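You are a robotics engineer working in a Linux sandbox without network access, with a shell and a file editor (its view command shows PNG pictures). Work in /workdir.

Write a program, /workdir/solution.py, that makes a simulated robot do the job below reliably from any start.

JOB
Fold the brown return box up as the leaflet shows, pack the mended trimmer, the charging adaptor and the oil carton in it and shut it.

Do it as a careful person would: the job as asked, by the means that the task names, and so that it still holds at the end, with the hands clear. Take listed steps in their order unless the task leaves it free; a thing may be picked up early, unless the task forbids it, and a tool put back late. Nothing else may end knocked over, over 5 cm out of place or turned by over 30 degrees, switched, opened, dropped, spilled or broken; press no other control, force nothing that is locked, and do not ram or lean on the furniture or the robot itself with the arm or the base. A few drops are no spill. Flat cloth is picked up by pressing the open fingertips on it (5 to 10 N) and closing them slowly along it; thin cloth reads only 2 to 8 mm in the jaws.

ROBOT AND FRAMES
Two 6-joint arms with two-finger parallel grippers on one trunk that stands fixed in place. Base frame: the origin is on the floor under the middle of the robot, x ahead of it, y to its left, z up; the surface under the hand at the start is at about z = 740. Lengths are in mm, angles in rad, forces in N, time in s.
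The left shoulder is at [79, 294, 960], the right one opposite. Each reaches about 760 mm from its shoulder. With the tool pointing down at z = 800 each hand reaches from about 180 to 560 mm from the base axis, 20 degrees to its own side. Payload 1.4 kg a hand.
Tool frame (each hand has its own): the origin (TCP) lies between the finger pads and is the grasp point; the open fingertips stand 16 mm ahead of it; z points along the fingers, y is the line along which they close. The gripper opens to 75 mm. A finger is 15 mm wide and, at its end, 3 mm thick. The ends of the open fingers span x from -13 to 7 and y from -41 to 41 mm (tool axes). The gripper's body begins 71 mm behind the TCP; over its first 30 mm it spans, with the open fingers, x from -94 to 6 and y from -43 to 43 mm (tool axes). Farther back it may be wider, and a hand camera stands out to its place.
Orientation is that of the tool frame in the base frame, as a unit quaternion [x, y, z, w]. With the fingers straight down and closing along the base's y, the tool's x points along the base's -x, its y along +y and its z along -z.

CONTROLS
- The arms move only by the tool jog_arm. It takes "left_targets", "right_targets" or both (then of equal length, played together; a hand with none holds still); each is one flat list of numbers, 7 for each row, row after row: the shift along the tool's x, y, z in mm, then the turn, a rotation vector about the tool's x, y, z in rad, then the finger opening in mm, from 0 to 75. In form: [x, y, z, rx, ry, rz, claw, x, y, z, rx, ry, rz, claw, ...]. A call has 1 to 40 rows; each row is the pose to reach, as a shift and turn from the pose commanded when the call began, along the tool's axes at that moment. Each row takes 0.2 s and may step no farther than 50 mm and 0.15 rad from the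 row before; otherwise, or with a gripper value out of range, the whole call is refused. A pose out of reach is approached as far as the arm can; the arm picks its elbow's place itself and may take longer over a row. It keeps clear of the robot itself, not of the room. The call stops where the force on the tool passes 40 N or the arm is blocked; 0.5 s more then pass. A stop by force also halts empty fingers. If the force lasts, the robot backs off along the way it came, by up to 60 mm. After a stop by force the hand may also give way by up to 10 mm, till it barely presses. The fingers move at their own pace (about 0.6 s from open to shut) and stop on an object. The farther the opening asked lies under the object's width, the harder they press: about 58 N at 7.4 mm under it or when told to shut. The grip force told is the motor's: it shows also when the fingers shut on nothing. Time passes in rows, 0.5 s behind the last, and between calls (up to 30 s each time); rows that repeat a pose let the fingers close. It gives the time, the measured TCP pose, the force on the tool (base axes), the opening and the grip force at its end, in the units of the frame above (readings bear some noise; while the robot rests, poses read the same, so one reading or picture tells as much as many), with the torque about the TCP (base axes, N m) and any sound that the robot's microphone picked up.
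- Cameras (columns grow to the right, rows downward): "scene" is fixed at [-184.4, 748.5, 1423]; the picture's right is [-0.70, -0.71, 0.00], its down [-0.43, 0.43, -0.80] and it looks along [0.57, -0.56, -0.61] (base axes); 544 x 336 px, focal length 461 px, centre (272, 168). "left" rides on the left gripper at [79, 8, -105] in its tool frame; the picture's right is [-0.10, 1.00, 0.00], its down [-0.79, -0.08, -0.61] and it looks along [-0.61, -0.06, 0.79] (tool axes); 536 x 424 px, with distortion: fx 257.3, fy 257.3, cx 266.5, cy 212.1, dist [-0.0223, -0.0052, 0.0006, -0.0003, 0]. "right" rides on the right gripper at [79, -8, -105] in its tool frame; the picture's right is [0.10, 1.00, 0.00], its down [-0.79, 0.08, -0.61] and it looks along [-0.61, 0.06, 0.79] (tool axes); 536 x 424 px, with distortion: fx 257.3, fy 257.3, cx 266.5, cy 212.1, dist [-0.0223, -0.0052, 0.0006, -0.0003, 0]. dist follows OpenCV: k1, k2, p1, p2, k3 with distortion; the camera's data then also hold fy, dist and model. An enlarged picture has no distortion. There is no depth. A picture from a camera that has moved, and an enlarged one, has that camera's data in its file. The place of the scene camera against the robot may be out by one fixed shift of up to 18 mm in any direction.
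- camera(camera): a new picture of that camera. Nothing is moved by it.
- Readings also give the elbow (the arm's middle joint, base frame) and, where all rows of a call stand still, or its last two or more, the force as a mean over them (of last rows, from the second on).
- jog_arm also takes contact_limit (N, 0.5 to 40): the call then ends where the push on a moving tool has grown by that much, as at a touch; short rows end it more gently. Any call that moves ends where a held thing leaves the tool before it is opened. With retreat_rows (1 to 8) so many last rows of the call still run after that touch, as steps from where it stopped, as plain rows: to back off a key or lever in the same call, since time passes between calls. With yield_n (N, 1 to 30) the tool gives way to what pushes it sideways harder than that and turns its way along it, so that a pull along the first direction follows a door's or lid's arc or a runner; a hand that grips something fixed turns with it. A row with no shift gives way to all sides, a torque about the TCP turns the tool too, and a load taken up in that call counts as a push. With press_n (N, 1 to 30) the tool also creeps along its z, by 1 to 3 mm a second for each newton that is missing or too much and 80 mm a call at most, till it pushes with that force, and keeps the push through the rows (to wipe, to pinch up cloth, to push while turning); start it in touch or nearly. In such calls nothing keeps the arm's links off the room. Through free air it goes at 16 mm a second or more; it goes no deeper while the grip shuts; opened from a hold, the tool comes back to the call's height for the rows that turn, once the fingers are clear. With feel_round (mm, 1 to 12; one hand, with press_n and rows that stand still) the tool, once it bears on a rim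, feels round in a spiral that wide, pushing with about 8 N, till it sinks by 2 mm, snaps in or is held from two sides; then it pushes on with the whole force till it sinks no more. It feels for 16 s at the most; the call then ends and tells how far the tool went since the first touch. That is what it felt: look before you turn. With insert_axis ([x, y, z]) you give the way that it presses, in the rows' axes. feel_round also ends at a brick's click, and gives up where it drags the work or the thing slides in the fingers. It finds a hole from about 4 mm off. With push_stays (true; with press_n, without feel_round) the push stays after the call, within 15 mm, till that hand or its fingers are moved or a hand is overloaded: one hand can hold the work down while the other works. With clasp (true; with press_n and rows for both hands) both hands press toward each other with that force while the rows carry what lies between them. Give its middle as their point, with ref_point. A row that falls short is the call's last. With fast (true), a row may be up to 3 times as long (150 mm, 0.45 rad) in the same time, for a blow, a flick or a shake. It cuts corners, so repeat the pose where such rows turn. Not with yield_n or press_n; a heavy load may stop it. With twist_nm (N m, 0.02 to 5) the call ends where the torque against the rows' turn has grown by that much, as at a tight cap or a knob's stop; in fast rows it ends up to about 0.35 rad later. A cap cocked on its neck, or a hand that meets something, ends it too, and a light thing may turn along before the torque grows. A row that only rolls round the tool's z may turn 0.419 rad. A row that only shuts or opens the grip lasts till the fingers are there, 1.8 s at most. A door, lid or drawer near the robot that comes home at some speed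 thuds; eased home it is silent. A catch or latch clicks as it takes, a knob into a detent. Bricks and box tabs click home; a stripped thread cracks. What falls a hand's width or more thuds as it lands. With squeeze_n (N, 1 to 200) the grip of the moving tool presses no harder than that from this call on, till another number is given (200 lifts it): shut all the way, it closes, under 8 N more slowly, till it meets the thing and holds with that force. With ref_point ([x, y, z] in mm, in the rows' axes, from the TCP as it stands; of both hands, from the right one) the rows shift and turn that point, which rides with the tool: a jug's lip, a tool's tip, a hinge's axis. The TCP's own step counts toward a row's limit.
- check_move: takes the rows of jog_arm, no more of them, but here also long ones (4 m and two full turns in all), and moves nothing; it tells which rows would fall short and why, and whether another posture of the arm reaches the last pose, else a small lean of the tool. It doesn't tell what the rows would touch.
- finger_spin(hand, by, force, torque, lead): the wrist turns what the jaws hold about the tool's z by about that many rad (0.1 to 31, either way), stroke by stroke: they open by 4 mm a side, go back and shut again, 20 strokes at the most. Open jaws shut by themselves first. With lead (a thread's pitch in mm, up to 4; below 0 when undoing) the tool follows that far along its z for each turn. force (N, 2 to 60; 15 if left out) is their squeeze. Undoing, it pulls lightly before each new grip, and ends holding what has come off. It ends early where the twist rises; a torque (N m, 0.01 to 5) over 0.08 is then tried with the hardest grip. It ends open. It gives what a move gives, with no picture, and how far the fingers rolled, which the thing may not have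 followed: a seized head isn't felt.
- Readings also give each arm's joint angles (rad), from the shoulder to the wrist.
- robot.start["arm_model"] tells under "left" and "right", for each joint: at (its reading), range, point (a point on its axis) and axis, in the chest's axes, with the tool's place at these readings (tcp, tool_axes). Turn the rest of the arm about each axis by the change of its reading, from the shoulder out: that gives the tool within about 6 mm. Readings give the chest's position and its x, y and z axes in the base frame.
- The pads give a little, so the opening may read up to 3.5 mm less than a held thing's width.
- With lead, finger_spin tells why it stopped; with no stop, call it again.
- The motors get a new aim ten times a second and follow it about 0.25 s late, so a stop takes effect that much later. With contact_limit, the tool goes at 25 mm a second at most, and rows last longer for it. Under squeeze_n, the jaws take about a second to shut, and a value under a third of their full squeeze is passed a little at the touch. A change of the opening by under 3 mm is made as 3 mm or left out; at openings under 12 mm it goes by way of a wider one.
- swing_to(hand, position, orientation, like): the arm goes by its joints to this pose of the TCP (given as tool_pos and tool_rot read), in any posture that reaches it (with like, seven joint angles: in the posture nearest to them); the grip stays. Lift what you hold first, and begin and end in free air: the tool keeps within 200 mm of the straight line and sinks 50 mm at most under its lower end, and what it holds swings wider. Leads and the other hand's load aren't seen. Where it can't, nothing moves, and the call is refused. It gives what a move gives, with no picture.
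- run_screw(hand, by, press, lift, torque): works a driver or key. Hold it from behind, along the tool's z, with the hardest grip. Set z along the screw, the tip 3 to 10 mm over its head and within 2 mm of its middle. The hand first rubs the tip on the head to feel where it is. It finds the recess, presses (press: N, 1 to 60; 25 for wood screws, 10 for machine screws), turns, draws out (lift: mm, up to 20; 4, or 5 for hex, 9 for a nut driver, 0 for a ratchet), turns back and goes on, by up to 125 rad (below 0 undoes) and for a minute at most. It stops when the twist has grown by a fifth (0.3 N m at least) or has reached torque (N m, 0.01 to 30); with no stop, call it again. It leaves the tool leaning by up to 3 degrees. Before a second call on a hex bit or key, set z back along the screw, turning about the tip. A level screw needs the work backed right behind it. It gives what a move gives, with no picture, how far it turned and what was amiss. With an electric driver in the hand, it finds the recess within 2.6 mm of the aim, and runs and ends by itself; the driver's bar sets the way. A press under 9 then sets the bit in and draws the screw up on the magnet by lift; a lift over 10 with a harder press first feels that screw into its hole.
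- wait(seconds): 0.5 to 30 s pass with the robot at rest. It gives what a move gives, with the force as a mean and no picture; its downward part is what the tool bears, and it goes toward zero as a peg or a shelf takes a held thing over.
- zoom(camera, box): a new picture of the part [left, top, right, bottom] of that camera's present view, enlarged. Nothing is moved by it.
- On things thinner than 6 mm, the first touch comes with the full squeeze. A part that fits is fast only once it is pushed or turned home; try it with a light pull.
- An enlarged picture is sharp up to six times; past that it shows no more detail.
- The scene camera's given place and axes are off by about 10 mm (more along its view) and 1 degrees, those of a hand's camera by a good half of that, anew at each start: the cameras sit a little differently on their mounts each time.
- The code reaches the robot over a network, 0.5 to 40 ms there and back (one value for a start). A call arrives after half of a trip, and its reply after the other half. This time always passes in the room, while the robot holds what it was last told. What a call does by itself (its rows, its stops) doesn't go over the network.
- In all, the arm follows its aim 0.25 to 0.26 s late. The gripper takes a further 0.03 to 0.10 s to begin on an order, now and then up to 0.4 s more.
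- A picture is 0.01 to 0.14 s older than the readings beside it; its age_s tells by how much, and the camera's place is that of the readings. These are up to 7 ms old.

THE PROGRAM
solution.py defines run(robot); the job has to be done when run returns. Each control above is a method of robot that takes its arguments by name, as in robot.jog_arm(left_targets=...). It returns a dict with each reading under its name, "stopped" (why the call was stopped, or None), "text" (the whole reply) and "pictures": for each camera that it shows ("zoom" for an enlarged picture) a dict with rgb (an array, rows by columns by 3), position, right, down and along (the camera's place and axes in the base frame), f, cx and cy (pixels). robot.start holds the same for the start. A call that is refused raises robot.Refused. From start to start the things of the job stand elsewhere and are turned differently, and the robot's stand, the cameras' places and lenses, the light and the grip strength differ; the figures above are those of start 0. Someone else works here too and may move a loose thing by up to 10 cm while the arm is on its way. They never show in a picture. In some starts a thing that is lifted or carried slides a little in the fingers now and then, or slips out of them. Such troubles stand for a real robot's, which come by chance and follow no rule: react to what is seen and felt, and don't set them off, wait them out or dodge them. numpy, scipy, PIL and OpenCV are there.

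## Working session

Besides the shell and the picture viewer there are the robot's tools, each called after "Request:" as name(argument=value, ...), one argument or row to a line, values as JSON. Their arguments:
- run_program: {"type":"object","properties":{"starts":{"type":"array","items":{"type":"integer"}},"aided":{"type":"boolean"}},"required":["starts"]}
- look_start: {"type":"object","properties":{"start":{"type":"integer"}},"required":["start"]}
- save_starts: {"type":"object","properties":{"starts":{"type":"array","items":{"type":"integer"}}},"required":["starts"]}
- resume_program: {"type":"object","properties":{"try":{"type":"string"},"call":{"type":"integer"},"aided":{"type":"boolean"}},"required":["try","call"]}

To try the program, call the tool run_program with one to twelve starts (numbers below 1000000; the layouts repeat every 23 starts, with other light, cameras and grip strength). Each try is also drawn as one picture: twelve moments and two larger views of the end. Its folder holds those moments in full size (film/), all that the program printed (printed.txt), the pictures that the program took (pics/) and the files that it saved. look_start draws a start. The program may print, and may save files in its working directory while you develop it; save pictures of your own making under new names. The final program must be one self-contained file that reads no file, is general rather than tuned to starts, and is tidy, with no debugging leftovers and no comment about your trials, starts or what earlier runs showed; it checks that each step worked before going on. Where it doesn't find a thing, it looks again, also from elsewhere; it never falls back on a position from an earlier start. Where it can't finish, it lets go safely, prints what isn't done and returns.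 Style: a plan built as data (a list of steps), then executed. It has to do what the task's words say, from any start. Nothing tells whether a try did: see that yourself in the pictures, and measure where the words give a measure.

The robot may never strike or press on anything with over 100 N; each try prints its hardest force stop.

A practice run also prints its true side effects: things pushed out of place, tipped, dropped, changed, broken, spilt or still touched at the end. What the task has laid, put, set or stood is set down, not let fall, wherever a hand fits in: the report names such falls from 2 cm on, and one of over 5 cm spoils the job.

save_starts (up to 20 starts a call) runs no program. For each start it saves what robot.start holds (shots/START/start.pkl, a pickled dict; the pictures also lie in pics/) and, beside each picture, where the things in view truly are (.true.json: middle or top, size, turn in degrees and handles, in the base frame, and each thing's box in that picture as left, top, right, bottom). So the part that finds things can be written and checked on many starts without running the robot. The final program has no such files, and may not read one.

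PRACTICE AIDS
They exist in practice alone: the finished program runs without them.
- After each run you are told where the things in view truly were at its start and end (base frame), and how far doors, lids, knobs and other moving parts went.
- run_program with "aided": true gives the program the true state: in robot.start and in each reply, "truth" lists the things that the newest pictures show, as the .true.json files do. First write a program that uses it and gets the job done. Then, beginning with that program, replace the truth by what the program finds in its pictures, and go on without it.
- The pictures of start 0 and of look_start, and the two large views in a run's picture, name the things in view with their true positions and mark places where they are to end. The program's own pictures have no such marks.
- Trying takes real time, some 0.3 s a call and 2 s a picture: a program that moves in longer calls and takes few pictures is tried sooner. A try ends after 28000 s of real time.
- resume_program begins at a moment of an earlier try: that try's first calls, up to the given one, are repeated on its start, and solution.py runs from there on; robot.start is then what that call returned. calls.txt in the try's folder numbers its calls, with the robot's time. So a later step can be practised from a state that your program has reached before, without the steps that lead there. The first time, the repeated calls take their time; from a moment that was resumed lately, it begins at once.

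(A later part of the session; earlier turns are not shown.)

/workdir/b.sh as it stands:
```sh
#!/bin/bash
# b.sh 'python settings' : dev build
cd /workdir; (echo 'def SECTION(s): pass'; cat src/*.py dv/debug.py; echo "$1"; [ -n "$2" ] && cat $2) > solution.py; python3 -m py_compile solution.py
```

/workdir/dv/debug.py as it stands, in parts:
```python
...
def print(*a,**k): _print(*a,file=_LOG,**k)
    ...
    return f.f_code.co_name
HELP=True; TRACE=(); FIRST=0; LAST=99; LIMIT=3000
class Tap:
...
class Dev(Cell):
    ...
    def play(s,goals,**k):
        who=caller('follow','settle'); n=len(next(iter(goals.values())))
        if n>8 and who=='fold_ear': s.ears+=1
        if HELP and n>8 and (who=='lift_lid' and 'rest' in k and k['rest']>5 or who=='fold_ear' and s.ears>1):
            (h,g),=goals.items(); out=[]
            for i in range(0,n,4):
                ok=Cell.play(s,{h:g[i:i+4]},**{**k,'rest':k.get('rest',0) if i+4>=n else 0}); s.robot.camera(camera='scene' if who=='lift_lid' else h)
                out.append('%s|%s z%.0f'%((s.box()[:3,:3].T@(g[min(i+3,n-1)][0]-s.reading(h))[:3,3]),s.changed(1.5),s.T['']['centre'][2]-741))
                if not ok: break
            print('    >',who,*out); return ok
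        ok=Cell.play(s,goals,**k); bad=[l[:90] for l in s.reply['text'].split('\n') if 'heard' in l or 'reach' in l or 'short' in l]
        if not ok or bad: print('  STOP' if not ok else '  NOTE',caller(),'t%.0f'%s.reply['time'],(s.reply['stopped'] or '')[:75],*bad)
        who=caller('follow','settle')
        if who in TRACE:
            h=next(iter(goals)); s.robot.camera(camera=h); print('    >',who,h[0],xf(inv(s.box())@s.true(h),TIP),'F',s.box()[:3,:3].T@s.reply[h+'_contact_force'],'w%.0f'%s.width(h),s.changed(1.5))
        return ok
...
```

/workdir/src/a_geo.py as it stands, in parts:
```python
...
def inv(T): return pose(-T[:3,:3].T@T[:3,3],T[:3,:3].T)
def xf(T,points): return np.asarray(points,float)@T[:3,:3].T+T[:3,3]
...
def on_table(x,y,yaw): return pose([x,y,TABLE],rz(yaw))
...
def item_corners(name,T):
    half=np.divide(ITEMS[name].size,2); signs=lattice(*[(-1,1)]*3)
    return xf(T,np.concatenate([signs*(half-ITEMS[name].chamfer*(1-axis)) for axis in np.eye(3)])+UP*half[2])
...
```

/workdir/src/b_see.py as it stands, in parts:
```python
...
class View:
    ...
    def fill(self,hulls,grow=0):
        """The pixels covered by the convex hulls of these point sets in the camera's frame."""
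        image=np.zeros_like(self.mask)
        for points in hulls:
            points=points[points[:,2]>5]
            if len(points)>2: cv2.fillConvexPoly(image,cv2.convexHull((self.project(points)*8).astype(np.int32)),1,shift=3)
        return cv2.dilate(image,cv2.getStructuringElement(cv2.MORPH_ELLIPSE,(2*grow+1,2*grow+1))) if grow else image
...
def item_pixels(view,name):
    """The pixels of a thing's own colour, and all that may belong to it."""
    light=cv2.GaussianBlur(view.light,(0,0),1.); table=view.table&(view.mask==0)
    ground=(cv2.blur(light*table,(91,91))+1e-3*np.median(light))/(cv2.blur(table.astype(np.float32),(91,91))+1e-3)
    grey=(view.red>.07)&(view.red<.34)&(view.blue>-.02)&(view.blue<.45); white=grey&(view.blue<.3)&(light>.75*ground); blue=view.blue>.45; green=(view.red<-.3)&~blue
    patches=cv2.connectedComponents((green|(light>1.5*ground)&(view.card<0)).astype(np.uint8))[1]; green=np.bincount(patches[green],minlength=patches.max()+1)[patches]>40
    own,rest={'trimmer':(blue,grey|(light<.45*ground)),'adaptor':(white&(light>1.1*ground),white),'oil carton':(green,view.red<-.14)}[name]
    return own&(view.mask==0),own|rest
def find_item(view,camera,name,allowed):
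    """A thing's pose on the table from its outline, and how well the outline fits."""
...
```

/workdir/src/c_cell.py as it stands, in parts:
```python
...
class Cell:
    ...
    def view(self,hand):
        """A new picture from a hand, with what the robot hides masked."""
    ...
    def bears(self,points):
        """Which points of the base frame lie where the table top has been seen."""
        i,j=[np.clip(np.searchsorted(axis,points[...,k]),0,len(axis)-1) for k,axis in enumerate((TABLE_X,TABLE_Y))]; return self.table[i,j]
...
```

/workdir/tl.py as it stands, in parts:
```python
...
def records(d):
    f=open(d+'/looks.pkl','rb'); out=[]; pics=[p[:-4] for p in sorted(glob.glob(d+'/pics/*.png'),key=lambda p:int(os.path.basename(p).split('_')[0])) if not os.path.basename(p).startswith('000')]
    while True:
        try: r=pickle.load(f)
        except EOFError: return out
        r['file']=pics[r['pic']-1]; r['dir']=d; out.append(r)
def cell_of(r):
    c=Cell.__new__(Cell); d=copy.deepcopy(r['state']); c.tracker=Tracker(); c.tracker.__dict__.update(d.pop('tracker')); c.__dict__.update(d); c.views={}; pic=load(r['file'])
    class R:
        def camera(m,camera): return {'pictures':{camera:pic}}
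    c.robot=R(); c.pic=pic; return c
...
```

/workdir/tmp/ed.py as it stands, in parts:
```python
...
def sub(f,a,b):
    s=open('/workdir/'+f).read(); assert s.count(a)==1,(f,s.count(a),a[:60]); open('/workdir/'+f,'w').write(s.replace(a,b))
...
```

```bash
cd /workdir; cat src/f_fold.py
```

```text
SECTION('Creasing a panel')
SOFT,KEEP=10.5,.645
def peak_for(rest):
    """How far a crease has to be bent so that it springs back to this angle."""
    return rest/KEEP+SOFT
Crease=namedtuple('Crease','point out reach spots highest')
CREASES={'far':Crease(101.5*EU,EU,51.5,(0,30,-30,60,-60),83),'near':Crease(-101.5*EU,-EU,51.5,(0,30,-30,60,-60),83),
    'front':Crease(-86.7*EV,-EV,59.,(-15,15,0),60),'inner':Crease(-144.4*EV,-EV,48.8,(0,20,-20),60),'flap':Crease(301*EV,EV,42.3,(0,30,-30,60,-60),90),
    'far wing':Crease(97.5*EU,EU,42.5,(225,205,250),106),'near wing':Crease(-97.5*EU,-EU,42.5,(225,205,250),106)}
def on_crease(crease,along): return crease.point+np.abs(np.cross(UP,crease.out))*along
def pinch_way(crease,grip,roll,width,inset,height=CARD+.4,press=None):
    """The jaws across a crease, the inner fingertip inset from it, the tool rolled in."""
    along,side,tilt,_=grip; R=frame(crease.out*sin(roll)-UP*cos(roll),side*crease.out)@ry(-tilt); at=(lowest(tilt),-side*width/2,16)
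    return Way(placed(on_crease(crease,along)-crease.out*inset+UP*height,R,at),width,None if press is None else -UP*press,at)
def plan_pinch(cell,name):
    crease=CREASES[name]; options=[]
    for hand,along,side,tilt,most in product(HANDS,crease.spots,(1,-1),(0,12,-12,24,-24,34,-34),(44,35,28)):
        grip=(along,side,tilt,most); press=press_force(most)
        poses=[(most,4,0,3,press),(most,crease.reach,-4,3,press),(-2.5,crease.reach+15,9,3,17),(-2.5,75,15,75)]+[(30,40,48,3,13),(0,75,40,3,13)]*(name not in ('front','inner','flap'))
        options.append(Option(hand,[pinch_way(crease,grip,*p) for p in poses],abs(tilt)*.4+crease.spots.index(along)*.5+(44-most)*.9,grip))
    return [cell.choose(options,skip=family(name))]
class Pinch:
    """One hand astride a crease whose inner panel lies on the table."""
    def __init__(self,cell,name):
        self.cell,self.name,self.crease=cell,name,CREASES[name]; choice,=arrange(cell,lambda cell:plan_pinch(cell,name))
        self.option,self.spare=choice.work,choice.spare; self.hand,self.grip=choice.work.hand,choice.work.grip; self.tilt,self.most=self.grip[2:]
        cell.travel({self.hand:self.way(0,75,15,75),OTHER[self.hand]:choice.helper.ways[0]})
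        if self.angle(): self.measure(self.angle()-30,self.angle()+40,self.angle())
        else: cell.locate(self.hand)
    def way(self,*arguments,**options): return pinch_way(self.crease,self.grip,*arguments,**options)
    def angle(self): return self.cell.angles[self.name]
    def measure(self,low,high,expected):
        """Measures the fold from a side on which the panel is not seen edge-on."""
        self.cell.go(self.hand,self.way(0,75,80 if 50<expected<84 else 10,78),rest=1); self.cell.locate(self.hand,{self.name:(max(low,-2),min(high,self.crease.highest))})
    def has_room(self): return self.cell.rate(self.option,self.cell.obstacles(family(self.name))).room>min(self.spare-3,-3)
    def dip(self,width,more=0.):
        """The roll at which the outer fingertip is on the table while the inner one is on the card."""
        return -(np.degrees(CARD/width)+more)/cos(self.tilt)
    def press(self,roll,most=17.): return press_force(np.degrees(np.arccos(cos(roll)*cos(self.tilt*.8))),most)
    def land(self,width,inset,dip,press=17.):
        cell,hand=self.cell,self.hand; span=self.crease.reach*cos(self.angle())+17; wide=np.clip(inset+span,width,75); clear=min(inset-14*(self.name=='front'),wide-span)
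        cell.go(hand,self.way(dip,wide,clear,68),rest=1); cell.go(hand,self.way(dip,wide,clear,14),rest=1); before=cell.box(); cell.look(hand)
        if not near(before,cell.box(),14,5): raise Trouble('the box has moved')
        offset=cell.settle(hand,self.way(dip,width,inset,11),axes=(1,1,0))
        cell.move(hand,self.way(dip,width,inset).moved(offset),self.way(dip,width,inset,press=press).moved(offset),step=8,rest=1)
    def take_edge(self):
        """Pinches the flat panel between its crease and its edge. Returns how far past the crease the inner fingertip stands."""
        cell,hand,reach=self.cell,self.hand,self.crease.reach
        for more in (.4,-.5,1.5,2.8):
            dip=self.dip(reach,more); self.land(reach+15,9,self.dip(reach+15,more),12)
            cell.move(hand,self.way(dip,reach+7,8,press=12),self.way(dip,reach-1.5,0,press=12),rest=4,squeeze_n=18)
            pressed=self.way(dip,reach-1,0,press=self.press(0,23)); cell.move(hand,pressed.opened(reach-1.5),rest=1); cell.move(hand,pressed.opened(reach-8),rest=4,squeeze_n=12)
            if cell.width(hand)>reach-4.5: return max(reach-.5-cell.width(hand),0)
            cell.move(hand,self.way(0,reach-6,0,press=6).opened(reach-4),self.way(0,reach-6,0,14),self.way(0,reach+15,9,20),step=14)
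        raise Trouble('the %s panel slips from the fingers'%self.name)
    def take_raised(self,inset):
        """Pinches a panel that stands up a little; if it slides into the jaws, they clamp it. Returns the inset."""
        cell,hand=self.cell,self.hand; span=self.crease.reach*cos(self.angle())+inset; self.land(span+12,inset+1.5,self.dip(span))
        cell.move(hand,self.way(self.dip(span),span-1,inset,press=17).opened(0),rest=7,squeeze_n=11)
        if cell.width(hand)>=span-8 or self.angle()<=25: return inset
        cell.move(hand,self.way(0,CARD,1.3,press=8).opened(0),rest=7,squeeze_n=55); return 1.3
    def roll_up(self):
        """Bends the panel up by rolling the hand over the crease."""
        cell,hand=self.cell,self.hand; start=self.angle(); rolls=np.arange(self.most,0,-2.5)[::-1]
        if start<9: out,inset,jaws,most=self.take_edge(),0.,self.crease.reach-10,23
        else: out,inset,jaws,most=0.,self.take_raised(np.interp(start,(12,32),(-1,1.5))),0.,17
        width=cell.width(hand)
        def roll(rolls,**options):
            ways=[self.way(r,width,inset-out*cos(r),CARD+.4+out*sin(r),self.press(r,most)*(1 if width>8 else .5)).opened(jaws) for r in rolls]
            return cell.move(hand,*ways,swivel=4.6,slips=0,**options) and cell.width(hand)>jaws+1
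        if roll(rolls[rolls<24]) and roll(rolls[rolls>=24],squeeze_n=10) if start<9 else roll(rolls): cell.wait(3)
        width=cell.width(hand); wide=min(max(self.crease.reach+10,width+8),75); inset=max(inset,0)
        back=[self.way(self.most*(1-k),width+4+k*(wide-width-4),inset,press=8) for k in np.linspace(0,1,8)]
        if cell.reply['stopped'] or not cell.move(hand,*back,self.way(0,wide,inset,9),step=14,swivel=7): cell.back_off(hand)
        cell.go(hand,self.way(0,75,10,72)); self.measure(start-8,start+55,start*1.9+3)
    def over(self,angle,inset):
        """The outer fingertip on the panel at this angle, the inner one holding the blank down."""
        most=min(self.most,38.); r=inset*(.62 if most>33 else .53)
        if angle<=92+most:
            roll=np.interp(angle,(85,85+most),(0,most)); width=inset*cos(roll)+self.crease.reach*cos(angle-roll)+CARD/2
        else:
            roll=min(np.degrees(np.arctan2(r*sin(angle)-CARD/2*(cos(angle)+1),inset+r*cos(angle)+CARD/2*sin(angle))),most)
            width=(inset*sin(angle)+CARD/2*(1+cos(angle)))/sin(angle-roll)
        return self.way(roll,min(width,75),inset,press=.9*self.press(roll,15))
    def press_over(self,peak):
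        """Bends a standing panel over by shutting the jaws on it. False if they could not span it for the whole bend."""
        cell,hand,reach,start=self.cell,self.hand,self.crease.reach,self.angle(); inset=min(reach+7,69-max(reach*cos(start),0))
        ways=[self.over(angle,inset) for angle in np.arange(peak if inset>=reach else min(peak,132),start-4,-4.)[::-1]]; self.land(75,inset,self.dip(75))
        if cell.move(hand,*ways,step=7,swivel=4.6,rest=2,squeeze_n=25): cell.wait(4)
        if cell.reply['stopped'] or not cell.move(hand,*ways[::-1],self.way(0,75,inset,8),step=9,swivel=5.7): cell.back_off(hand)
        cell.go(hand,self.way(0,75,inset,68)); self.measure(15,start+55,KEEP*(peak-SOFT)-6); return inset>=reach
def fold_up(cell,name,least,wanted=0.,peak=0.):
    """Creases a panel till it stands at the wanted angle or, if none is given, at the least."""
    pinch=None; weak=0
    for _ in range(12):
        if not (pinch and pinch.has_room()): pinch=Pinch(cell,name)
        before=pinch.angle()
        if before>=max(wanted-3,least) or weak>=2: break
        if before<min(50,least) or not wanted: pinch.roll_up()
        else:
            if pinch.press_over(peak): peak=min(peak+max(wanted-pinch.angle(),0)/KEEP*.8,173)
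            weak+=pinch.angle()<before+2
    if cell.angles[name]<least: raise Trouble('the %s panel does not stay up'%name)
def fold_sides(cell):
    """Stands both sides up, first the one that is easier to reach."""
    for name in sorted(('far','near'),key=lambda name:-merit(attempt(plan_pinch,cell,name))):
        if cell.angles[name]<74: fold_up(cell,name,68,79,141)
SECTION('The ears')
def finger_edges(sign):
    d=np.arange(0,46,3.); return np.concatenate([np.c_[x+0*d,sign*y+0*d,-d] for x in (7,-4-.75*d) for y in (0,3+.15*d)])
def ear_way(ear,grip,angle,radius=44.):
    """The inner finger behind the ear at this angle, the outer one backing the side wall."""
    side,tilt,roll,lean=grip; su,sv=np.sign(PANELS[ear].outline.mean(0)); eu,ev=su*EU,sv*EV; R=frame(eu*sin(roll)-UP*cos(roll),side*eu)@ry(tilt)
    radial,normal=ev*cos(angle)-eu*sin(angle),eu*cos(angle)+ev*sin(angle); back=101.5+CARD/2+np.interp(angle,(100,125),(lean+8,2)); width=30.
    for _ in range(3):
        z=19-width/2*sin(roll)
        inner,outer=[p[p[:,2]+at<max(47,at+4)] for p,at in ((finger_edges(-side)@R.T,z),(finger_edges(side)@R.T,z+width*sin(roll)))]
        lead=inner[(inner@(normal+ev*(angle<20))).argmin()]
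        tip=eu*(101.5+np.interp(angle,(0,35,60,100),(lean,-6,-6,0)))+ev*83.2+radial*(radius-lead@radial)+normal*(CARD/2-(inner@normal).min())+UP*z
        width=float(np.clip((back-(outer@eu).min()-tip@eu)/cos(roll),0,75))
    at=(0,-side*width/2,16); force=-np.interp(angle,(0,15,145),(0,44,158))/radius*normal*[np.interp(angle,(100,125),(1,0)),1,1]
    return Way(placed(tip,R,at),width,force,at)
def plan_ear(cell,ear):
    wall=PANELS[ear].parent; su,sv=np.sign(PANELS[ear].outline.mean(0)); options=[]
    for hand,side,tilt,roll in product(HANDS,(1,-1),(0,12,-12,24,-24,34,-34),(0,10,-10,20)):
        grip=(side,tilt,roll,48*cos(cell.angles[wall])); ways=[ear_way(ear,grip,angle) for angle in (-14,80,145)]
        edges=finger_edges(1)@ways[0].T[:3,:3].T; ahead=-sv*edges[:,1]; slant=ahead[edges[:,2]<25].max()-ahead[::16].max()
        options.append(Option(hand,ways+[ways[0].raised(55)],slant*1.2+abs(tilt)*.04+abs(roll)*.7,grip))
    spots=[(u,v) for v in ((-30,-115,-165) if sv>0 else (30,115,190,-165)) for u in (0,-su*40)]
    return [cell.choose(options,holds(spots),skip=(ear,wall))]
def fold_ear(cell,ear,wanted=86.):
    """Turns an ear in while the other hand holds the blank down."""
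    if cell.angles[ear]>wanted-7: return
    (work,helper,_),=arrange(cell,lambda cell:plan_ear(cell,ear)); hand,grip=work.hand,work.grip; hold,above=helper.ways
    out=np.sign(PANELS[ear].outline.mean(0))[0]*EU; peak=peak_for(wanted); planned=cell.box(); radius=44.
    def released(way): return Way(shifted(way.T,out*(6-(75-way.width)/2)),75)
    cell.travel({hand:released(work.ways[2]).raised(60),helper.hand:above}); cell.locate(helper.hand)
    if not near(planned,cell.box(),20,6): raise Trouble('the box has moved')
    hold_down(cell,helper.hand,hold); cell.locate(hand)
    for _ in range(3):
        start=cell.angles[ear]-14; first=ear_way(ear,grip,start,radius).raised(0); cell.go(hand,first.raised(55),rest=1)
        cell.move(hand,first.moved(cell.settle(hand,first.raised(40),2)),step=15); ways=[ear_way(ear,grip,angle,radius) for angle in np.arange(peak,start,-9)[::-1]]
        if not cell.move(hand,*ways,step=10,rest=22,squeeze_n=60): raise Trouble('the hand is blocked at the %s'%ear)
        wide=released(ways[-1]); cell.move(hand,wide,step=5,rest=2); cell.go(hand,wide.raised(60),step=20,rest=1); cell.locate(hand,{ear:(-6,120)})
        if cell.angles[ear]>wanted-7: break
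        if cell.angles[ear]>55: peak=min(peak+(wanted-cell.angles[ear])/KEEP*.8,168)
        else: radius-=8
    let_up(cell,helper.hand,hold)
    if cell.angles[ear]<wanted-12: raise Trouble('the %s does not stay in'%ear)
SECTION('The front wall')
WEDGE=np.array([(x,k*np.interp(d,(0,28,42),(3,7.5,13.2)),16-d) for d in range(0,31) for x in (7,-4-.75*d) for k in (1,-1)])
HEM=('front','top','inner','near front ear','far front ear')
FLOOR=[(0,25),(0,45),(-30,35),(30,35),(0,60)]
def towards(degrees): return np.array([cos(degrees),sin(degrees)])
def sweep_ways(grip,start,peak=158.):
    """The shut fingers carry the inner wall's edge up, then push its face over."""
    along,R=grip; crease=CREASES['inner']; plane=np.array([crease.out,UP]); P=WEDGE@R.T@plane.T; low=(P[:4,1]+.05*P[:4,0]).argmin(); P=P-P[low]
    def hinge(d): return 57.7*towards(np.interp(d,(14,40,85,115,145),(0,6,8,8,0)))+[-57.7,CARD/2]
    def corner(d): return hinge(d)+crease.reach*towards(d)+CARD/2*towards(d-90)
    def way(p,force=None): return Way(placed(on_crease(crease,along)+p@plane,R,WEDGE[low]),0.,None if force is None else force@plane,WEDGE[low])
    def tip(d):
        normal=towards(d-90); p=corner(d)-[sunk[:,0].min(),depth]
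        return p if depth<4 or d<60 or ((p+P[:4]-hinge(d))@normal).min()>CARD/2 else corner(d)-depth*towards(d)-sunk[(sunk@normal).argmin()]
    depth=min(corner(start)[1],13.); sunk=P[P[:,1]<depth+1.4]; clear=np.array([max(corner(start)[0]-P[:56,0].min(),tip(start)[0])+7,tip(start)[1]])
    ways=[way(np.array([clear[0],max(60,corner(start)[1]+25)])),way(clear+[0,7]),way(clear,np.array([0,-2.*(depth<4)]))]
    for d in np.linspace(start,peak,int((peak-start)/13)+2):
        squeeze=5 if depth<4 else np.interp(d,(40,80),(3,0)); ways.append(way(tip(d),towards(d+90)*np.interp(d-start,(0,15,120),(-1.5*(depth<4),1,3))-towards(d)*squeeze))
    return ways
def plan_sweep(cell):
    options=[]
    for hand,along,yaw,lean,tilt in product(HANDS,(0,20,-20),(90,-90,0,45,-45),(0,10,-10,18),(0,14,-14,28,-28)):
        grip=(along,rx(lean)@ry(-tilt)@rz(yaw-90)@DOWN); ways=sweep_ways(grip,15)
        options.append(Option(hand,[ways[i] for i in (3,-1,len(ways)//2+1,0)],abs(tilt)*.15+abs(lean-10)*.2+(yaw%90)*.1+abs(along)*.05,grip))
    return [cell.choose(options,holds(FLOOR),skip=('inner',))]
def crease_inner_wall(cell):
    """Creases the inner wall square to the front wall while that still lies flat."""
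    if cell.angles['inner']>=83: return
    if cell.angles['inner']<10.5: arrange(cell,lambda cell:plan_wall(cell.supposing(place_of(cell.box()),inner=90)),2,WALL_PLACE); fold_up(cell,'inner',10.5)
    (work,helper,_),=arrange(cell,plan_sweep); hand=work.hand; hold,above=helper.ways; start=cell.angles['inner']; over=work.ways[-1].raised(20).opened(75)
    cell.travel({hand:over,helper.hand:above}); cell.locate(helper.hand); hold_down(cell,helper.hand,hold); cell.locate(hand,{'inner':(start-6,start+6)})
    for peak in (158,168):
        ways=sweep_ways(work.grip,cell.angles['inner'],peak); cell.go(hand,ways[0],rest=2,squeeze_n=55)
        cell.follow(hand,ways[2:],cell.follow(hand,ways[1:2],within=1.5),step=10); cell.wait(4); free=ways[-1].raised(0)
        cell.move(hand,free.moved([0,-15,25]),free.moved([0,-45,55]),over.opened(0),step=15); cell.go(hand,over,rest=3); cell.locate(hand,{'inner':(0,110)})
        if cell.angles['inner']>=83: break
    let_up(cell,helper.hand,hold)
    if cell.angles['inner']<76: raise Trouble('the inner wall does not stay up')
def astride(grip,point,lean,width=0.,finger=1):
    """The jaws across the front wall, the rear (1) or front (-1) fingertip at (v, z), the tool leaning to the front."""
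    u,side,tilt=grip; R=frame(EV*sin(lean)-UP*cos(lean),side*EV)@ry(-tilt); at=(lowest(tilt),finger*side*width/2,16)
    return Way(placed([u,*point],R,at),width,None,at)
def rim_point(front,top): return 51*towards(180-front)+6.7*towards(180-front-top)+[-86.7,CARD/2]
def scoop_ways(grip,start,lean=42.):
    """The front finger gets under the front wall and stands it up, the rear one passing over the inner wall."""
    def tip(front):
        face=max(front,90-lean); depth=np.interp(front,(25,62),(12,24))
        return np.maximum(rim_point(front,0)-depth*towards(180-face)+CARD/2*towards(270-face),[-999,3])
    first=np.maximum(tip(start)+[-13,-4],[-999,3]); points=[first+65*towards(90+lean/2),first]+[tip(front) for front in np.linspace(start,82,int((82-start)/15)+2)]
    return [astride(grip,point,lean,75,-1) for point in points]+[astride(grip,tip(84),lean-2,62,-1)]
def roll_ways(grip):
    """The rear finger rolls the inner wall down over the ears, the front one backing the front wall."""
    ways=[]
    for d in range(0,76,15):
        p=rim_point(90,np.interp(d,(0,75),(8,30)))+41*towards(-d)+CARD/2*towards(90-d); roll=np.interp(d,(0,30,60,75),(31,14,3,0))
        ways.append(astride(grip,p,roll,(p[0]+88.5)/cos(roll)).pushing(np.interp(d,(0,45),(0,1))*np.array([0,1.,-6])))
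    return ways
def pinch_rim(grip): return astride(grip,(-78.5,20),0,10.)
def rim_way(grip,height,press=None):
    """The shut fingertips on the rim of the double wall."""
    u,yaw,lean=grip; return Way(placed([u,-80.5,height],ry(lean)@rz(yaw)@DOWN),0.,None if press is None else -UP*press)
def plan_wall(cell):
    strokes,rims=[],[]
    for u,tilt in product((-55,-45,-35),(12,18,24,29,34)):
        grip=(u,1,tilt); ways=scoop_ways(grip,max(cell.angles['front'],22)); pressed=[way.pushing(np.array([0,4.,-10])) for way in roll_ways(grip)[2::3]]
        strokes.append(Option('right',ways[:2]+ways[-1:]+pressed,abs(tilt-24)*.1+abs(u+55)*.05,grip))
    for u,yaw,lean in product((60,80),range(-165,181,15),(0,10)):
        grip=(u,yaw,lean); rims.append(Option('left',[rim_way(grip,50,32),rim_way(grip,62),rim_way(grip,120).opened(75)],lean*.3+2*abs(cos(yaw)),grip))
    ratings=cell.ranked(strokes,cell.obstacles(HEM),24); ends=[r.option._replace(ways=[r.option.ways[-1].pushing(None),pinch_rim(r.option.grip)],cost=r.option.cost+max(8-r.room,0)) for r in ratings]
    lock=cell.choose(ends,rims,HEM,HEM); stroke=[r.option for r in ratings if r.option.grip==lock.work.grip]
    return [cell.choose(stroke,holds(FLOOR),skip=HEM),lock._replace(work=stroke[0])]
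def lock_front_wall(cell):
    """Stands the front wall up, rolls the inner wall down over the ears and presses its tabs home."""
    if cell.angles['top']>=70: return
    (work,helper,_),lock=arrange(cell,plan_wall,-1,WALL_PLACE); hand,other,grip,rim=work.hand,helper.hand,work.grip,lock.helper.grip; hold,above=helper.ways
    cell.travel({hand:work.ways[0].raised(20),other:above}); cell.locate(other); hold_down(cell,other,hold); cell.locate(hand)
    scoop,roll,last=scoop_ways(grip,cell.angles['front']),roll_ways(grip),pinch_rim(grip); cell.go(hand,scoop[0]); cell.angles['front']=max(cell.angles['front'],50)
    push=cell.follow(hand,scoop[1:]+roll[:2],most=8,within=4,step=10,swivel=4.6,squeeze_n=55)
    if cell.lag(hand,roll[1])[2]<-10: raise Trouble('the inner wall does not give')
    push=cell.follow(hand,roll[2:],push,most=9,within=9,step=10,swivel=4.6)+roll[-1].force; cell.move(hand,last.opened(3).pushing(push*.5),rest=5)
    if not (6<cell.width(hand)<13 and cell.lag(hand,last)[2]>-20): raise Trouble('the inner wall does not roll down')
    cell.move(hand,last.opened(14.5).pushing(push*(.5,0,.5)),rest=2); cell.follow(hand,[last,last],push*(.5,0,.5),most=8); folds=dict(cell.angles); cell.angles.update(front=90,top=54,inner=124,near=88,far=88,**dict.fromkeys(HEM[3:],90)); cell.clicks=0
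    try:
        let_up(cell,other,hold); cell.travel({other:rim_way(rim,120).opened(75)}); cell.look(other); cell.go(other,rim_way(rim,100),rest=2,squeeze_n=55)
        push=cell.follow(other,[rim_way(rim,66)],within=1.)*(1,1,0)
        for force in (6,12,17,22,26,29,32,35):
            way=rim_way(rim,57.5-force*.12,force); cell.move(other,way.pushing(way.force+push),step=5,rest=6)
            if cell.clicks>=2 or cell.lag(other,way)[2]>22: break
        cell.move(other,rim_way(rim,62),step=8); cell.go(other,rim_way(rim,120).opened(75),rim_way(rim,150).opened(75).moved(70*EV)); cell.move(hand,last.opened(30),rest=2); cell.go(hand,last.opened(30).raised(80))
    finally: cell.angles.update(front=50,top=10,inner=100,near=folds['near'],far=folds['far'])
    if cell.clicks: cell.angles.update(front=90,top=78,inner=102,near=89,far=89)
    cell.overlook(other,{'front':(30,94)})
    if cell.clicks<2 or cell.angles['front']<72:
        cell.angles['top']=10; raise Trouble('the tabs have not clicked home')
    cell.angles['front']=90
```

```bash
cd /workdir; cat src/g_lid.py src/h_run.py; cat tmp/w3.py; sed -n 49,75p src/b_see.py
```

```text
SECTION('The lid')
LID=('lid','flap','near wing','far wing')
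PUSH=[(12,0),(22,5),(38,10),(56,14),(74,17),(87,22),(86,34),(85,46),(87,57)]
def lid_pose(back,lid): return panel_poses({'back':back,'lid':lid})['lid']
def wing_way(grip,total,width=0.):
    """The jaws on a wing, with the lid raised by this angle."""
    su,side,v,last=grip; lean=min(total,last); L=lid_pose(total*.62,total*.38)
    R=frame(EV*sin(lean)-UP*cos(lean)+su*.14*EU*cos(total-lean),side*unit(EU+su*.14*L[:3,2])); return Way(pose(xf(L,[su*93.5,v,23]),R),width)
def push_way(grip,back,lid,off=0.):
    """The shut fingers behind the lid's far edge."""
    u,yaw,first,tilt=grip; total=back+lid; lean=np.interp(total,(70,130),(first,34)); R=rx(-lean)@rz(yaw)@DOWN@ry(-tilt)
    corner=xf(lid_pose(back,lid),[u,301,-CARD/2]); depth=min(np.interp(total,(100,146),(45,96)),corner[2]-6)
    face=rx(max(total,99-lean)); at=WEDGE[(WEDGE[:4]@R.T@face@UP).argmax()]
    return Way(placed(corner-face@(EV*depth+UP*off),R,at),0.,None,at)
def corner_way(grip,lean,width):
    """The front fingertip on the lid, which stands ajar, and the rear one behind the back wall."""
    u,yaw,_,tilt=grip; return astride((u,1 if yaw==0 else -1,tilt),xf(lid_pose(90,57),[u,204.6,-CARD/2])[1:],-lean,width,-1)
def fork_way(grip,ajar,flap):
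    """The front fingertip on the flap's face, the rear one over the lid."""
    P=panel_poses({'back':90,'lid':90-ajar,'flap':flap})['flap']; return astride(grip,xf(P,[0,329,-CARD/2])[1:],max(52-ajar,30),38.,-1)
def press_way(grip,ajar,lean=24,width=62):
    """The rear fingertip on the lid, near its front edge."""
    return astride(grip,xf(lid_pose(90,90-ajar),[0,275,-CARD/2])[1:],lean,width)
def rim_holds(cell):
    """Options for holding the box by its front rim, clear of the lid as that comes over."""
    points=np.concatenate([xf(cell.box(),card_points({**cell.angles,'back':88,'lid':lid},HEM+('near','far'))) for lid in (35,45,55,62)]); options=[]
    for u,side,lean,tilt in product((-30,-55,0),(1,-1),(34,27,20),(0,12,-12,24,-24)):
        way=astride((u,side,tilt),(-83,55),lean).pushing(np.array([0,4.,-15]))
        options.append(Option('right',[way,way.raised(60)],abs(tilt)*.2+abs(lean-27)*.3+abs(u+30)*.05,(u,side,tilt,lean)))
    return [rating.option for rating in cell.ranked(options,points,30)]
def plan_lift(cell):
    lifts=[]
    for su,side,v,last in product((1,-1),(1,-1),(235,220),(48,40,32)):
        grip=(su,side,v,last); first=wing_way(grip,0,40)
        lifts.append(Option('left',[first,wing_way(grip,last),wing_way(grip,last+20),first.raised(60)],(48-last)*.5+(235-v)*.1,grip))
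    adaptor=cell.packed['adaptor'][:2,3]; presses=holds([adaptor],12,CARD+ITEMS['adaptor'].size[2],width=16.)
    return cell.choose(lifts,presses,LID[1:],('adaptor',))
def plan_lid(cell):
    pushes,forks=[],[]; back,lid=max(cell.angles['back'],17),cell.angles['lid']; everything=NAMES+list(ITEMS)
    for u,yaw,first,tilt in product((0,30,-30),(0,180),(48,42,36),(0,12,-12,24,-24)):
        grip=(u,yaw,first,tilt); start=push_way(grip,back,lid,25)
        pushes.append(Option('left',[corner_way(grip,40,75),start.moved(25*EV).raised(110),start.moved(25*EV),push_way(grip,56,14),push_way(grip,86,20)],(48-first)*.5+abs(u)*.1+abs(tilt)*.3,grip))
    for grip in product((0,25,-25),(1,-1),(0,12,-12,24,-24)):
        forks.append(Option('right',[fork_way(grip,33,40).raised(20),fork_way(grip,22,104),fork_way(grip,12,101),press_way(grip,0).pushing(-12*UP)],abs(grip[0])*.15+abs(grip[2])*.3,grip))
    ratings=cell.ranked(pushes,cell.obstacles(LID+('back',)),20); corners=[r.option._replace(ways=r.option.ways[:1],cost=r.option.cost+max(4-r.room,0)) for r in ratings]
    return [cell.choose(rim_holds(cell),skip=HEM+tuple(ITEMS)),cell.choose(corners,forks,everything,everything)]
def hold_rim(cell,option):
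    """Presses the shut fingertips on the front rim. Returns where they stand."""
    hand,hold=option.hand,option.ways[0]; cell.go(hand,hold.raised(30),rest=2,squeeze_n=50); free=hold.raised(0).moved(cell.settle(hand,hold.raised(8),axes=(1,1,0)))
    cell.move(hand,free,free.pushing(-8*UP),free.pushing(hold.force),step=6,rest=1); return free
def lift_lid(cell):
    """Swings the lid up by a wing, so that it stays off the table. The other hand weighs the box down."""
    if cell.angles['back']>=10: return
    (work,helper,_),_,_=arrange(cell,lambda cell:[plan_lift(cell),*plan_lid(cell)],-6); hand,grip=work.hand,work.grip; hold,above=helper.ways
    cell.travel({hand:work.ways[-1].opened(75),helper.hand:above.opened(75)}); cell.locate(helper.hand); hold_down(cell,helper.hand,hold)
    cell.locate(hand); first=wing_way(grip,0,40); first=first.moved(cell.settle(hand,first.raised(45)))
    cell.move(hand,first,step=12,rest=1); cell.move(hand,first.opened(0),rest=6,squeeze_n=14)
    if not .8<cell.width(hand)<8: raise Trouble('the wing is not in the fingers')
    ways=[wing_way(grip,total).pushing(rx(total)@UP*np.interp(total,(0,15,90),(0,1.2,3))) for total in np.arange(5,grip[-1]+21,5)]; last=wing_way(grip,22,40)
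    lifted=cell.move(hand,*ways,step=15,rest=12) and cell.width(hand)>.8 and cell.move(hand,*[way.raised(0) for way in ways[:3:-1]],step=15,rest=1)
    if lifted: cell.move(hand,last,rest=3); cell.go(hand,Way(last.T@pose([0,0,-60]),75),step=15,rest=1)
    else: cell.back_off(hand)
    cell.angles['back']=17; let_up(cell,helper.hand,hold); cell.travel({helper.hand:Way(inv(cell.box())@PARK[helper.hand][0],75)}); cell.overlook(hand,{'back':(0,44)})
    if cell.angles['back']<10: raise Trouble('the lid does not stay up')
def push_lid(cell,hand,grip):
    """Pushes the lid over till it stands ajar, and backs the back wall."""
    back,lid=cell.angles['back'],cell.angles['lid']; start=push_way(grip,back,lid).moved(50*EV)
    cell.travel({hand:start.raised(110)}); cell.go(hand,start,start.moved(-35*EV),step=20,squeeze_n=50)
    push=cell.follow(hand,[push_way(grip,*folds) for folds in PUSH if sum(folds)>back+lid+3],most=8,within=6,step=12)
    cell.follow(hand,[corner_way(grip,28,0),corner_way(grip,28,75),corner_way(grip,40,75)],push*.5,most=4,within=3,step=12); cell.angles.update(back=89,lid=57)
def tuck(cell,hand,grip,hold):
    """Guides the flap in behind the front wall and presses the lid down."""
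    above=fork_way(grip,33,40).raised(20); flap=cell.angles['flap']; cell.move(hand,hold,step=15)
    cell.go(hand,hold.raised(8),hold.moved([0,-70,10]),above.moved(-95*EV),above,rest=1); cell.look(hand,{'lid':(30,70)},held=True)
    if cell.angles['lid']<45: raise Trouble('the lid does not come over')
    push=cell.follow(hand,[fork_way(grip,33,flap-20)],most=4,within=3,step=12)
    push=cell.follow(hand,[fork_way(grip,*folds) for folds in ((29,flap),(26,90),(22,108),(17,108),(12,104))],push,most=8,within=3,step=8,squeeze_n=40)
    cell.follow(hand,[press_way(grip,11,32,42),press_way(grip,10)],push*.5,most=8,within=4,step=12)
    cell.follow(hand,[press_way(grip,5).pushing(-5*UP),press_way(grip,-.5).pushing(-6*UP)],most=10,within=1.5,step=6)
def shut_lid(cell):
    """Shuts the lid with its wings and its flap inside the box."""
    rim,shut=plan_lid(cell); hand,other,corner,fork=shut.work.hand,shut.helper.hand,shut.work.grip,shut.helper.grip
    cell.travel({hand:rim.helper.ways[0],other:rim.work.ways[1].opened(75)}); cell.locate(other); hold=hold_rim(cell,rim.work)
    push_lid(cell,hand,corner); away=corner_way(corner,40,75); free=press_way(fork,0)
    try: tuck(cell,other,fork,hold)
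    finally:
        cell.move(hand,away.moved(20*EV),away.moved([0,60,60])); now=Way(inv(cell.box())@cell.true(other),cell.opening[other])
        cell.move(other,now,now.moved([0,-10,20]),step=6); cell.move(other,free.moved([0,-130,90]).opened(75),rest=1); cell.wait(3)
        cell.angles.update(back=88,lid=90); cell.locate(other,{'lid':(10,100),'back':(30,94)})
    if cell.angles['back']+cell.angles['lid']<174: raise Trouble('the lid does not stay shut')
SECTION('The job')
Step=namedtuple('Step','words action arguments')
PLAN=[Step('find the blank and the things to pack',survey,()),
    Step('fold both sides up',fold_sides,()),
    *[Step('turn the %s in'%ear,fold_ear,(ear,)) for ear in ('far back ear','near back ear','far front ear','near front ear')],
    Step('crease the inner wall',crease_inner_wall,()),
    Step('crease the front wall',fold_up,('front',13)),
    Step('fold the front wall up and over the ears',lock_front_wall,()),
    *[Step('fold the %s up'%wing,fold_up,(wing,84,92,168)) for wing in ('far wing','near wing')],
    Step('fold the flap up',fold_up,('flap',52)),
    *[Step('pack the %s'%name,pack,(name,)) for name in ('oil carton','trimmer','adaptor')],
    Step('raise the lid',lift_lid,()),
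    Step('shut the lid',shut_lid,())]
def stand_clear(cell):
    """Lets go and takes both hands away from the box."""
    for hand in HANDS:
        if cell.true(hand)[2,3]<TABLE+110: cell.back_off(hand)
    attempt(cell.travel,{hand:Way(inv(cell.box())@PARK[hand][0],75) for hand in HANDS})
def perform(cell,step,tries=4):
    """Does a step, going on from the box's present state after any trouble. False if it cannot be done."""
    for _ in range(tries):
        try:
            step.action(cell,*step.arguments); return True
        except (Trouble,cell.robot.Refused) as trouble:
            print('Trouble while trying to %s: %s.'%(step.words,trouble)); stand_clear(cell); attempt(cell.locate,'left')
    return False
def run(robot):
    cell=Cell(robot); left=list(PLAN)
    while left and perform(cell,left[0]): left.pop(0)
    stand_clear(cell); print('Not done: %s.'%'; '.join(step.words for step in left) if left else 'The box is packed and shut.')
import sys; sys.path.insert(0,'.')
from tl import *
def item_tile(r):
    c=cell_of(r); hand='right' if 'right' in r['file'] else 'left'; v=c.view(hand); T,q=c.spot(v,r['camera'],r['item']); im=np.clip(c.pic['rgb']*150./np.percentile(v.light,85),0,255).astype(np.uint8)
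    cs,_=cv2.findContours(v.mask,cv2.RETR_LIST,cv2.CHAIN_APPROX_NONE); cv2.drawContours(im,cs,-1,(80,80,255),1); t=r['true']
    for X,col in ((T,(0,255,255)),(t and on_table(*t['centre'][:2],t['yaw']),(255,0,0))):
        if X is not None: cv2.polylines(im,[cv2.convexHull(v.project(xf(inv(r['camera']),item_corners(r['item'],X))).astype(np.int32))],True,col,1)
    cv2.putText(im,'#%d %.2f'%(r['pic'],q),(4,14),0,.5,(255,255,0)); return im
if __name__=='__main__':
    tiles=[]
    for a in sys.argv[1:]:
        run,ps=a.split(':'); R={r['pic']:r for r in records(glob.glob('runs/'+run.replace('_','_start'))[0]) if 'item' in r}
        tiles+=[item_tile(R[int(p)]) for p in ps.split(',')]
    sheet(tiles)
        strength=np.where(np.reshape(either,(-1,1)),size,step)/(cv2.dilate(np.abs(profile),np.ones((1,13),np.uint8))[:,8:-8]+4)
        d=np.arange(-radius,radius+.1,.5); rows=np.arange(len(pixels)); i=(strength*np.exp(-(d/radius)**2/2.42)).argmax(1); found=(i>0)&(i<len(d)-1); i=np.clip(i,1,len(d)-2)
        for _ in range(2): i=np.clip(i-1+np.argmax([size[rows,i+j] for j in (-1,0,1)],0),1,len(d)-2)
        a,b,c=[size[rows,i+j] for j in (-1,0,1)]
        return d[i]+.5*np.clip((a-c)/np.minimum(2*(a-2*b+c),-1e-6),-.5,.5),np.where(found&(strength[rows,i]>.1),strength[rows,i],0)
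def solve(residuals,x,mean,prior,weights,scale):
    """Robust Gauss-Newton with a Gaussian prior: the estimate, its residuals and its covariance."""
    information=np.linalg.inv(prior)
    for _ in range(3):
        r=residuals(x); J=np.stack([(residuals(x+e)-r)/.02 for e in np.eye(len(x))*.02],1); w=weights/(1+(r/scale)**2)**2
        H=J.T@(J*w[:,None])+information; x=x-np.linalg.solve(H,J.T@(w*r)+information@(x-mean))
    return x,residuals(x),np.linalg.inv(H)
FINGER=np.array([(7,0,16),(-4,0,16),(7,3,16),(-4,3,16),(7,7.5,-12),(-28,7.5,-16),(-28,0,-16),(7,0,-66),(9,26,-66),(-58,0,-48),(-58,26,-50),(-58,0,-66)])
PALM=np.array([(x,y,z) for x in (-94,9) for y in (-52,52) for z in (-50 if x<0 else -64,-101)])
TIP_LINES=[((6.5,2.3,14.5),(6.5,6.2,-8),9),((6.5,7.4,-12.5),(6.5,13.2,-26),4),((6.5,.3,15.9),(6.5,1.9,15.9),3),((4.5,-.3,16.3),(-3.5,-.3,16.3),4),((-6,-.3,14.6),(-16,-.3,3),5)]
def hand_hulls(width): return [(FINGER+EV*width/2)*[1,s,1] for s in (-1,1)]+[PALM]
def fit_mount(view,mount):
    """The camera's pose on the tool from the outline of the open fingertips, and the share of that outline that fits."""
    points=np.concatenate([np.linspace(a,b,n) for a,b,n in TIP_LINES])+38.2*EV; lines=np.array([unit(np.subtract(b,a)) for a,b,n in TIP_LINES for _ in range(n)])
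    side=np.repeat([-1,1],len(points)); flip=np.c_[side**2,side,side**2]; points,lines=np.r_[points,points]*flip,np.r_[lines,lines]*flip
    def outline(x):
        T=inv(mount@untwist(x)); p=view.project(xf(T,points)); n=unit(view.project(xf(T,points+lines))-p)[:,::-1]*[1,-1]
        return p,n*np.sign(((p-view.project(xf(T,flip*[2,40.5,-8])))*n).sum(1))[:,None]
    def residuals(x): return ((view.project(xf(inv(mount@untwist(x)),points))-found)*n).sum(1)
    x=zero=np.zeros(6); p,n=outline(x); shifts=np.arange(-45,46); log=np.log(cv2.GaussianBlur(view.light,(0,0),1.)+8); q=np.round(p).astype(int)[:,:,None,None]
    slope=sum(cv2.Sobel(log,-1,1-k,k)[q[:,1]+shifts[:,None],q[:,0]+shifts]/8*n[:,k,None,None] for k in (0,1))
    a,b=[np.clip(slope[side==s],-.08,.08).mean(0).astype(np.float32) for s in (-1,1)]
```

```bash
cd /workdir; ./b.sh 'LIMIT=2500'; cat > tmp/w8.py <<'E'
import sys; sys.path.insert(0,'.')
from tl import *
R={r['pic']:r for r in records('runs/072_start10') if 'item' in r}
for p in (100,103):
    r=R[p]; c=cell_of(r); hand='right' if 'right' in r['file'] else 'left'; v=c.view(hand); t=r['true']
    T=on_table(*t['centre'][:2],t['yaw']); cov=v.fill([xf(inv(r['camera']),item_corners(r['item'],T))])>0
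    own,whole=item_pixels(v,'oil carton'); print(p,t['centre'],cov.sum(),(own&cov).sum(),(whole&cov).sum(),(v.mask>0)[cov].sum(),np.percentile(v.light[cov],(10,50,90)),np.median(v.light[v.table]),np.percentile(v.card[cov],(10,50,90))*100, 'bears',c.bears(np.array(t['centre'][:2])),c.table_edge)
    print(find_item(v,r['camera'],'oil carton',lambda p:True)[1])
E
python3 tmp/w8.py
```

```text
100 [188.0, -144.0, 752.0] 3570 418 787 0 [ 30.3  61.3 169.7] 54.666668 [-100. -100. -100.] bears True 150.0
0.0
103 [188.0, -144.0, 752.0] 4740 261 425 0 [ 30.  159.3 187. ] 66.0 [-100. -100. -100.] bears True 150.0
0.0
```

```bash
cd /workdir; cat > tmp/e1.py <<'E'
from ed import *
sub('src/b_see.py',"patches=cv2.connectedComponents((green|(light>1.5*ground)&(view.card<0)).astype(np.uint8))[1];","patches=cv2.connectedComponents(cv2.morphologyEx((green|(light>1.5*ground)&(view.card<0)).astype(np.uint8),cv2.MORPH_CLOSE,np.ones((7,7),np.uint8)))[1];")
E
cat tmp/ed.py; PYTHONPATH=tmp python3 tmp/e1.py; ./b.sh 'LIMIT=2500'; python3 tmp/w8.py; python3 tmp/w3.py 072_10:100,103,105
```

```text
import sys
def sub(f,a,b):
    s=open('/workdir/'+f).read(); assert s.count(a)==1,(f,s.count(a),a[:60]); open('/workdir/'+f,'w').write(s.replace(a,b))
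def between(f,a,z,b):
    """replace from a up to (not including) z"""
    s=open('/workdir/'+f).read(); assert s.count(a)==1,(f,s.count(a),a[:60]); i=s.index(a); j=s.index(z,i+1) if z else len(s); open('/workdir/'+f,'w').write(s[:i]+b+s[j:])
100 [188.0, -144.0, 752.0] 3570 2067 2336 0 [ 30.3  61.3 169.7] 54.666668 [-100. -100. -100.] bears True 150.0
0.6093971129351826
103 [188.0, -144.0, 752.0] 4740 3452 3539 0 [ 30.  159.3 187. ] 66.0 [-100. -100. -100.] bears True 150.0
0.6461146063167525
```

View /workdir/tmp/i.png

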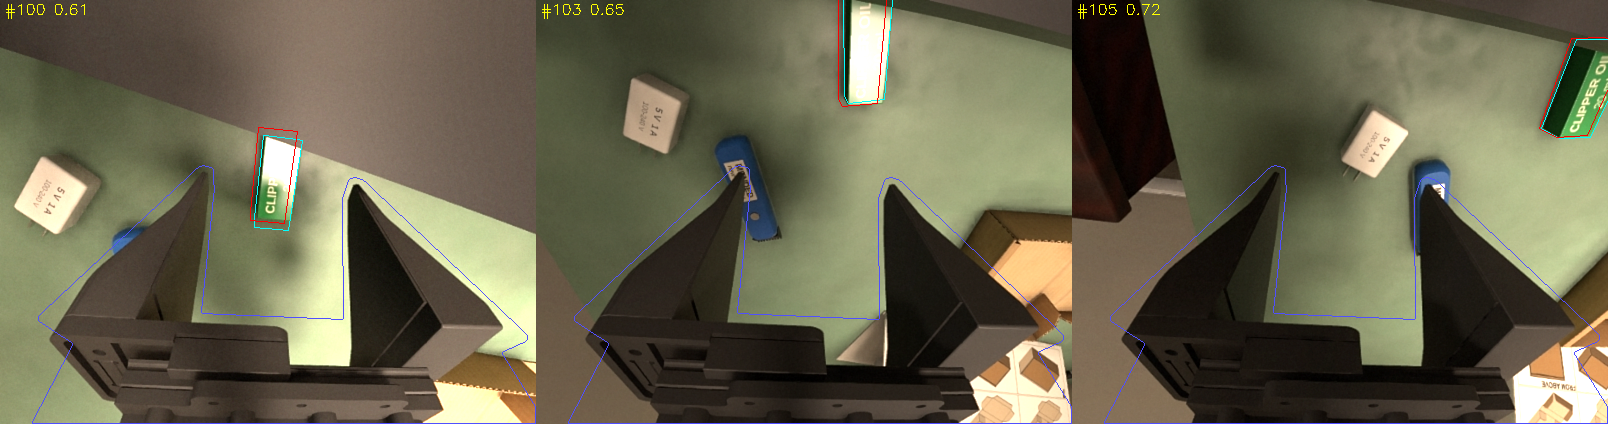

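```bash
cd /workdir; cat > tmp/e1.py <<'E'
from ed import *
sub('dv/debug.py',"if HELP and n>8 and","if CHUNK and n>8 and")
sub('dv/debug.py',"HELP=True; TRACE","HELP=False; CHUNK=False; TRACE")
E
PYTHONPATH=tmp python3 tmp/e1.py; ./b.sh 'LIMIT=2300; CHUNK=True'; cp -r src bak/src_073
```

```text
(no output)
```

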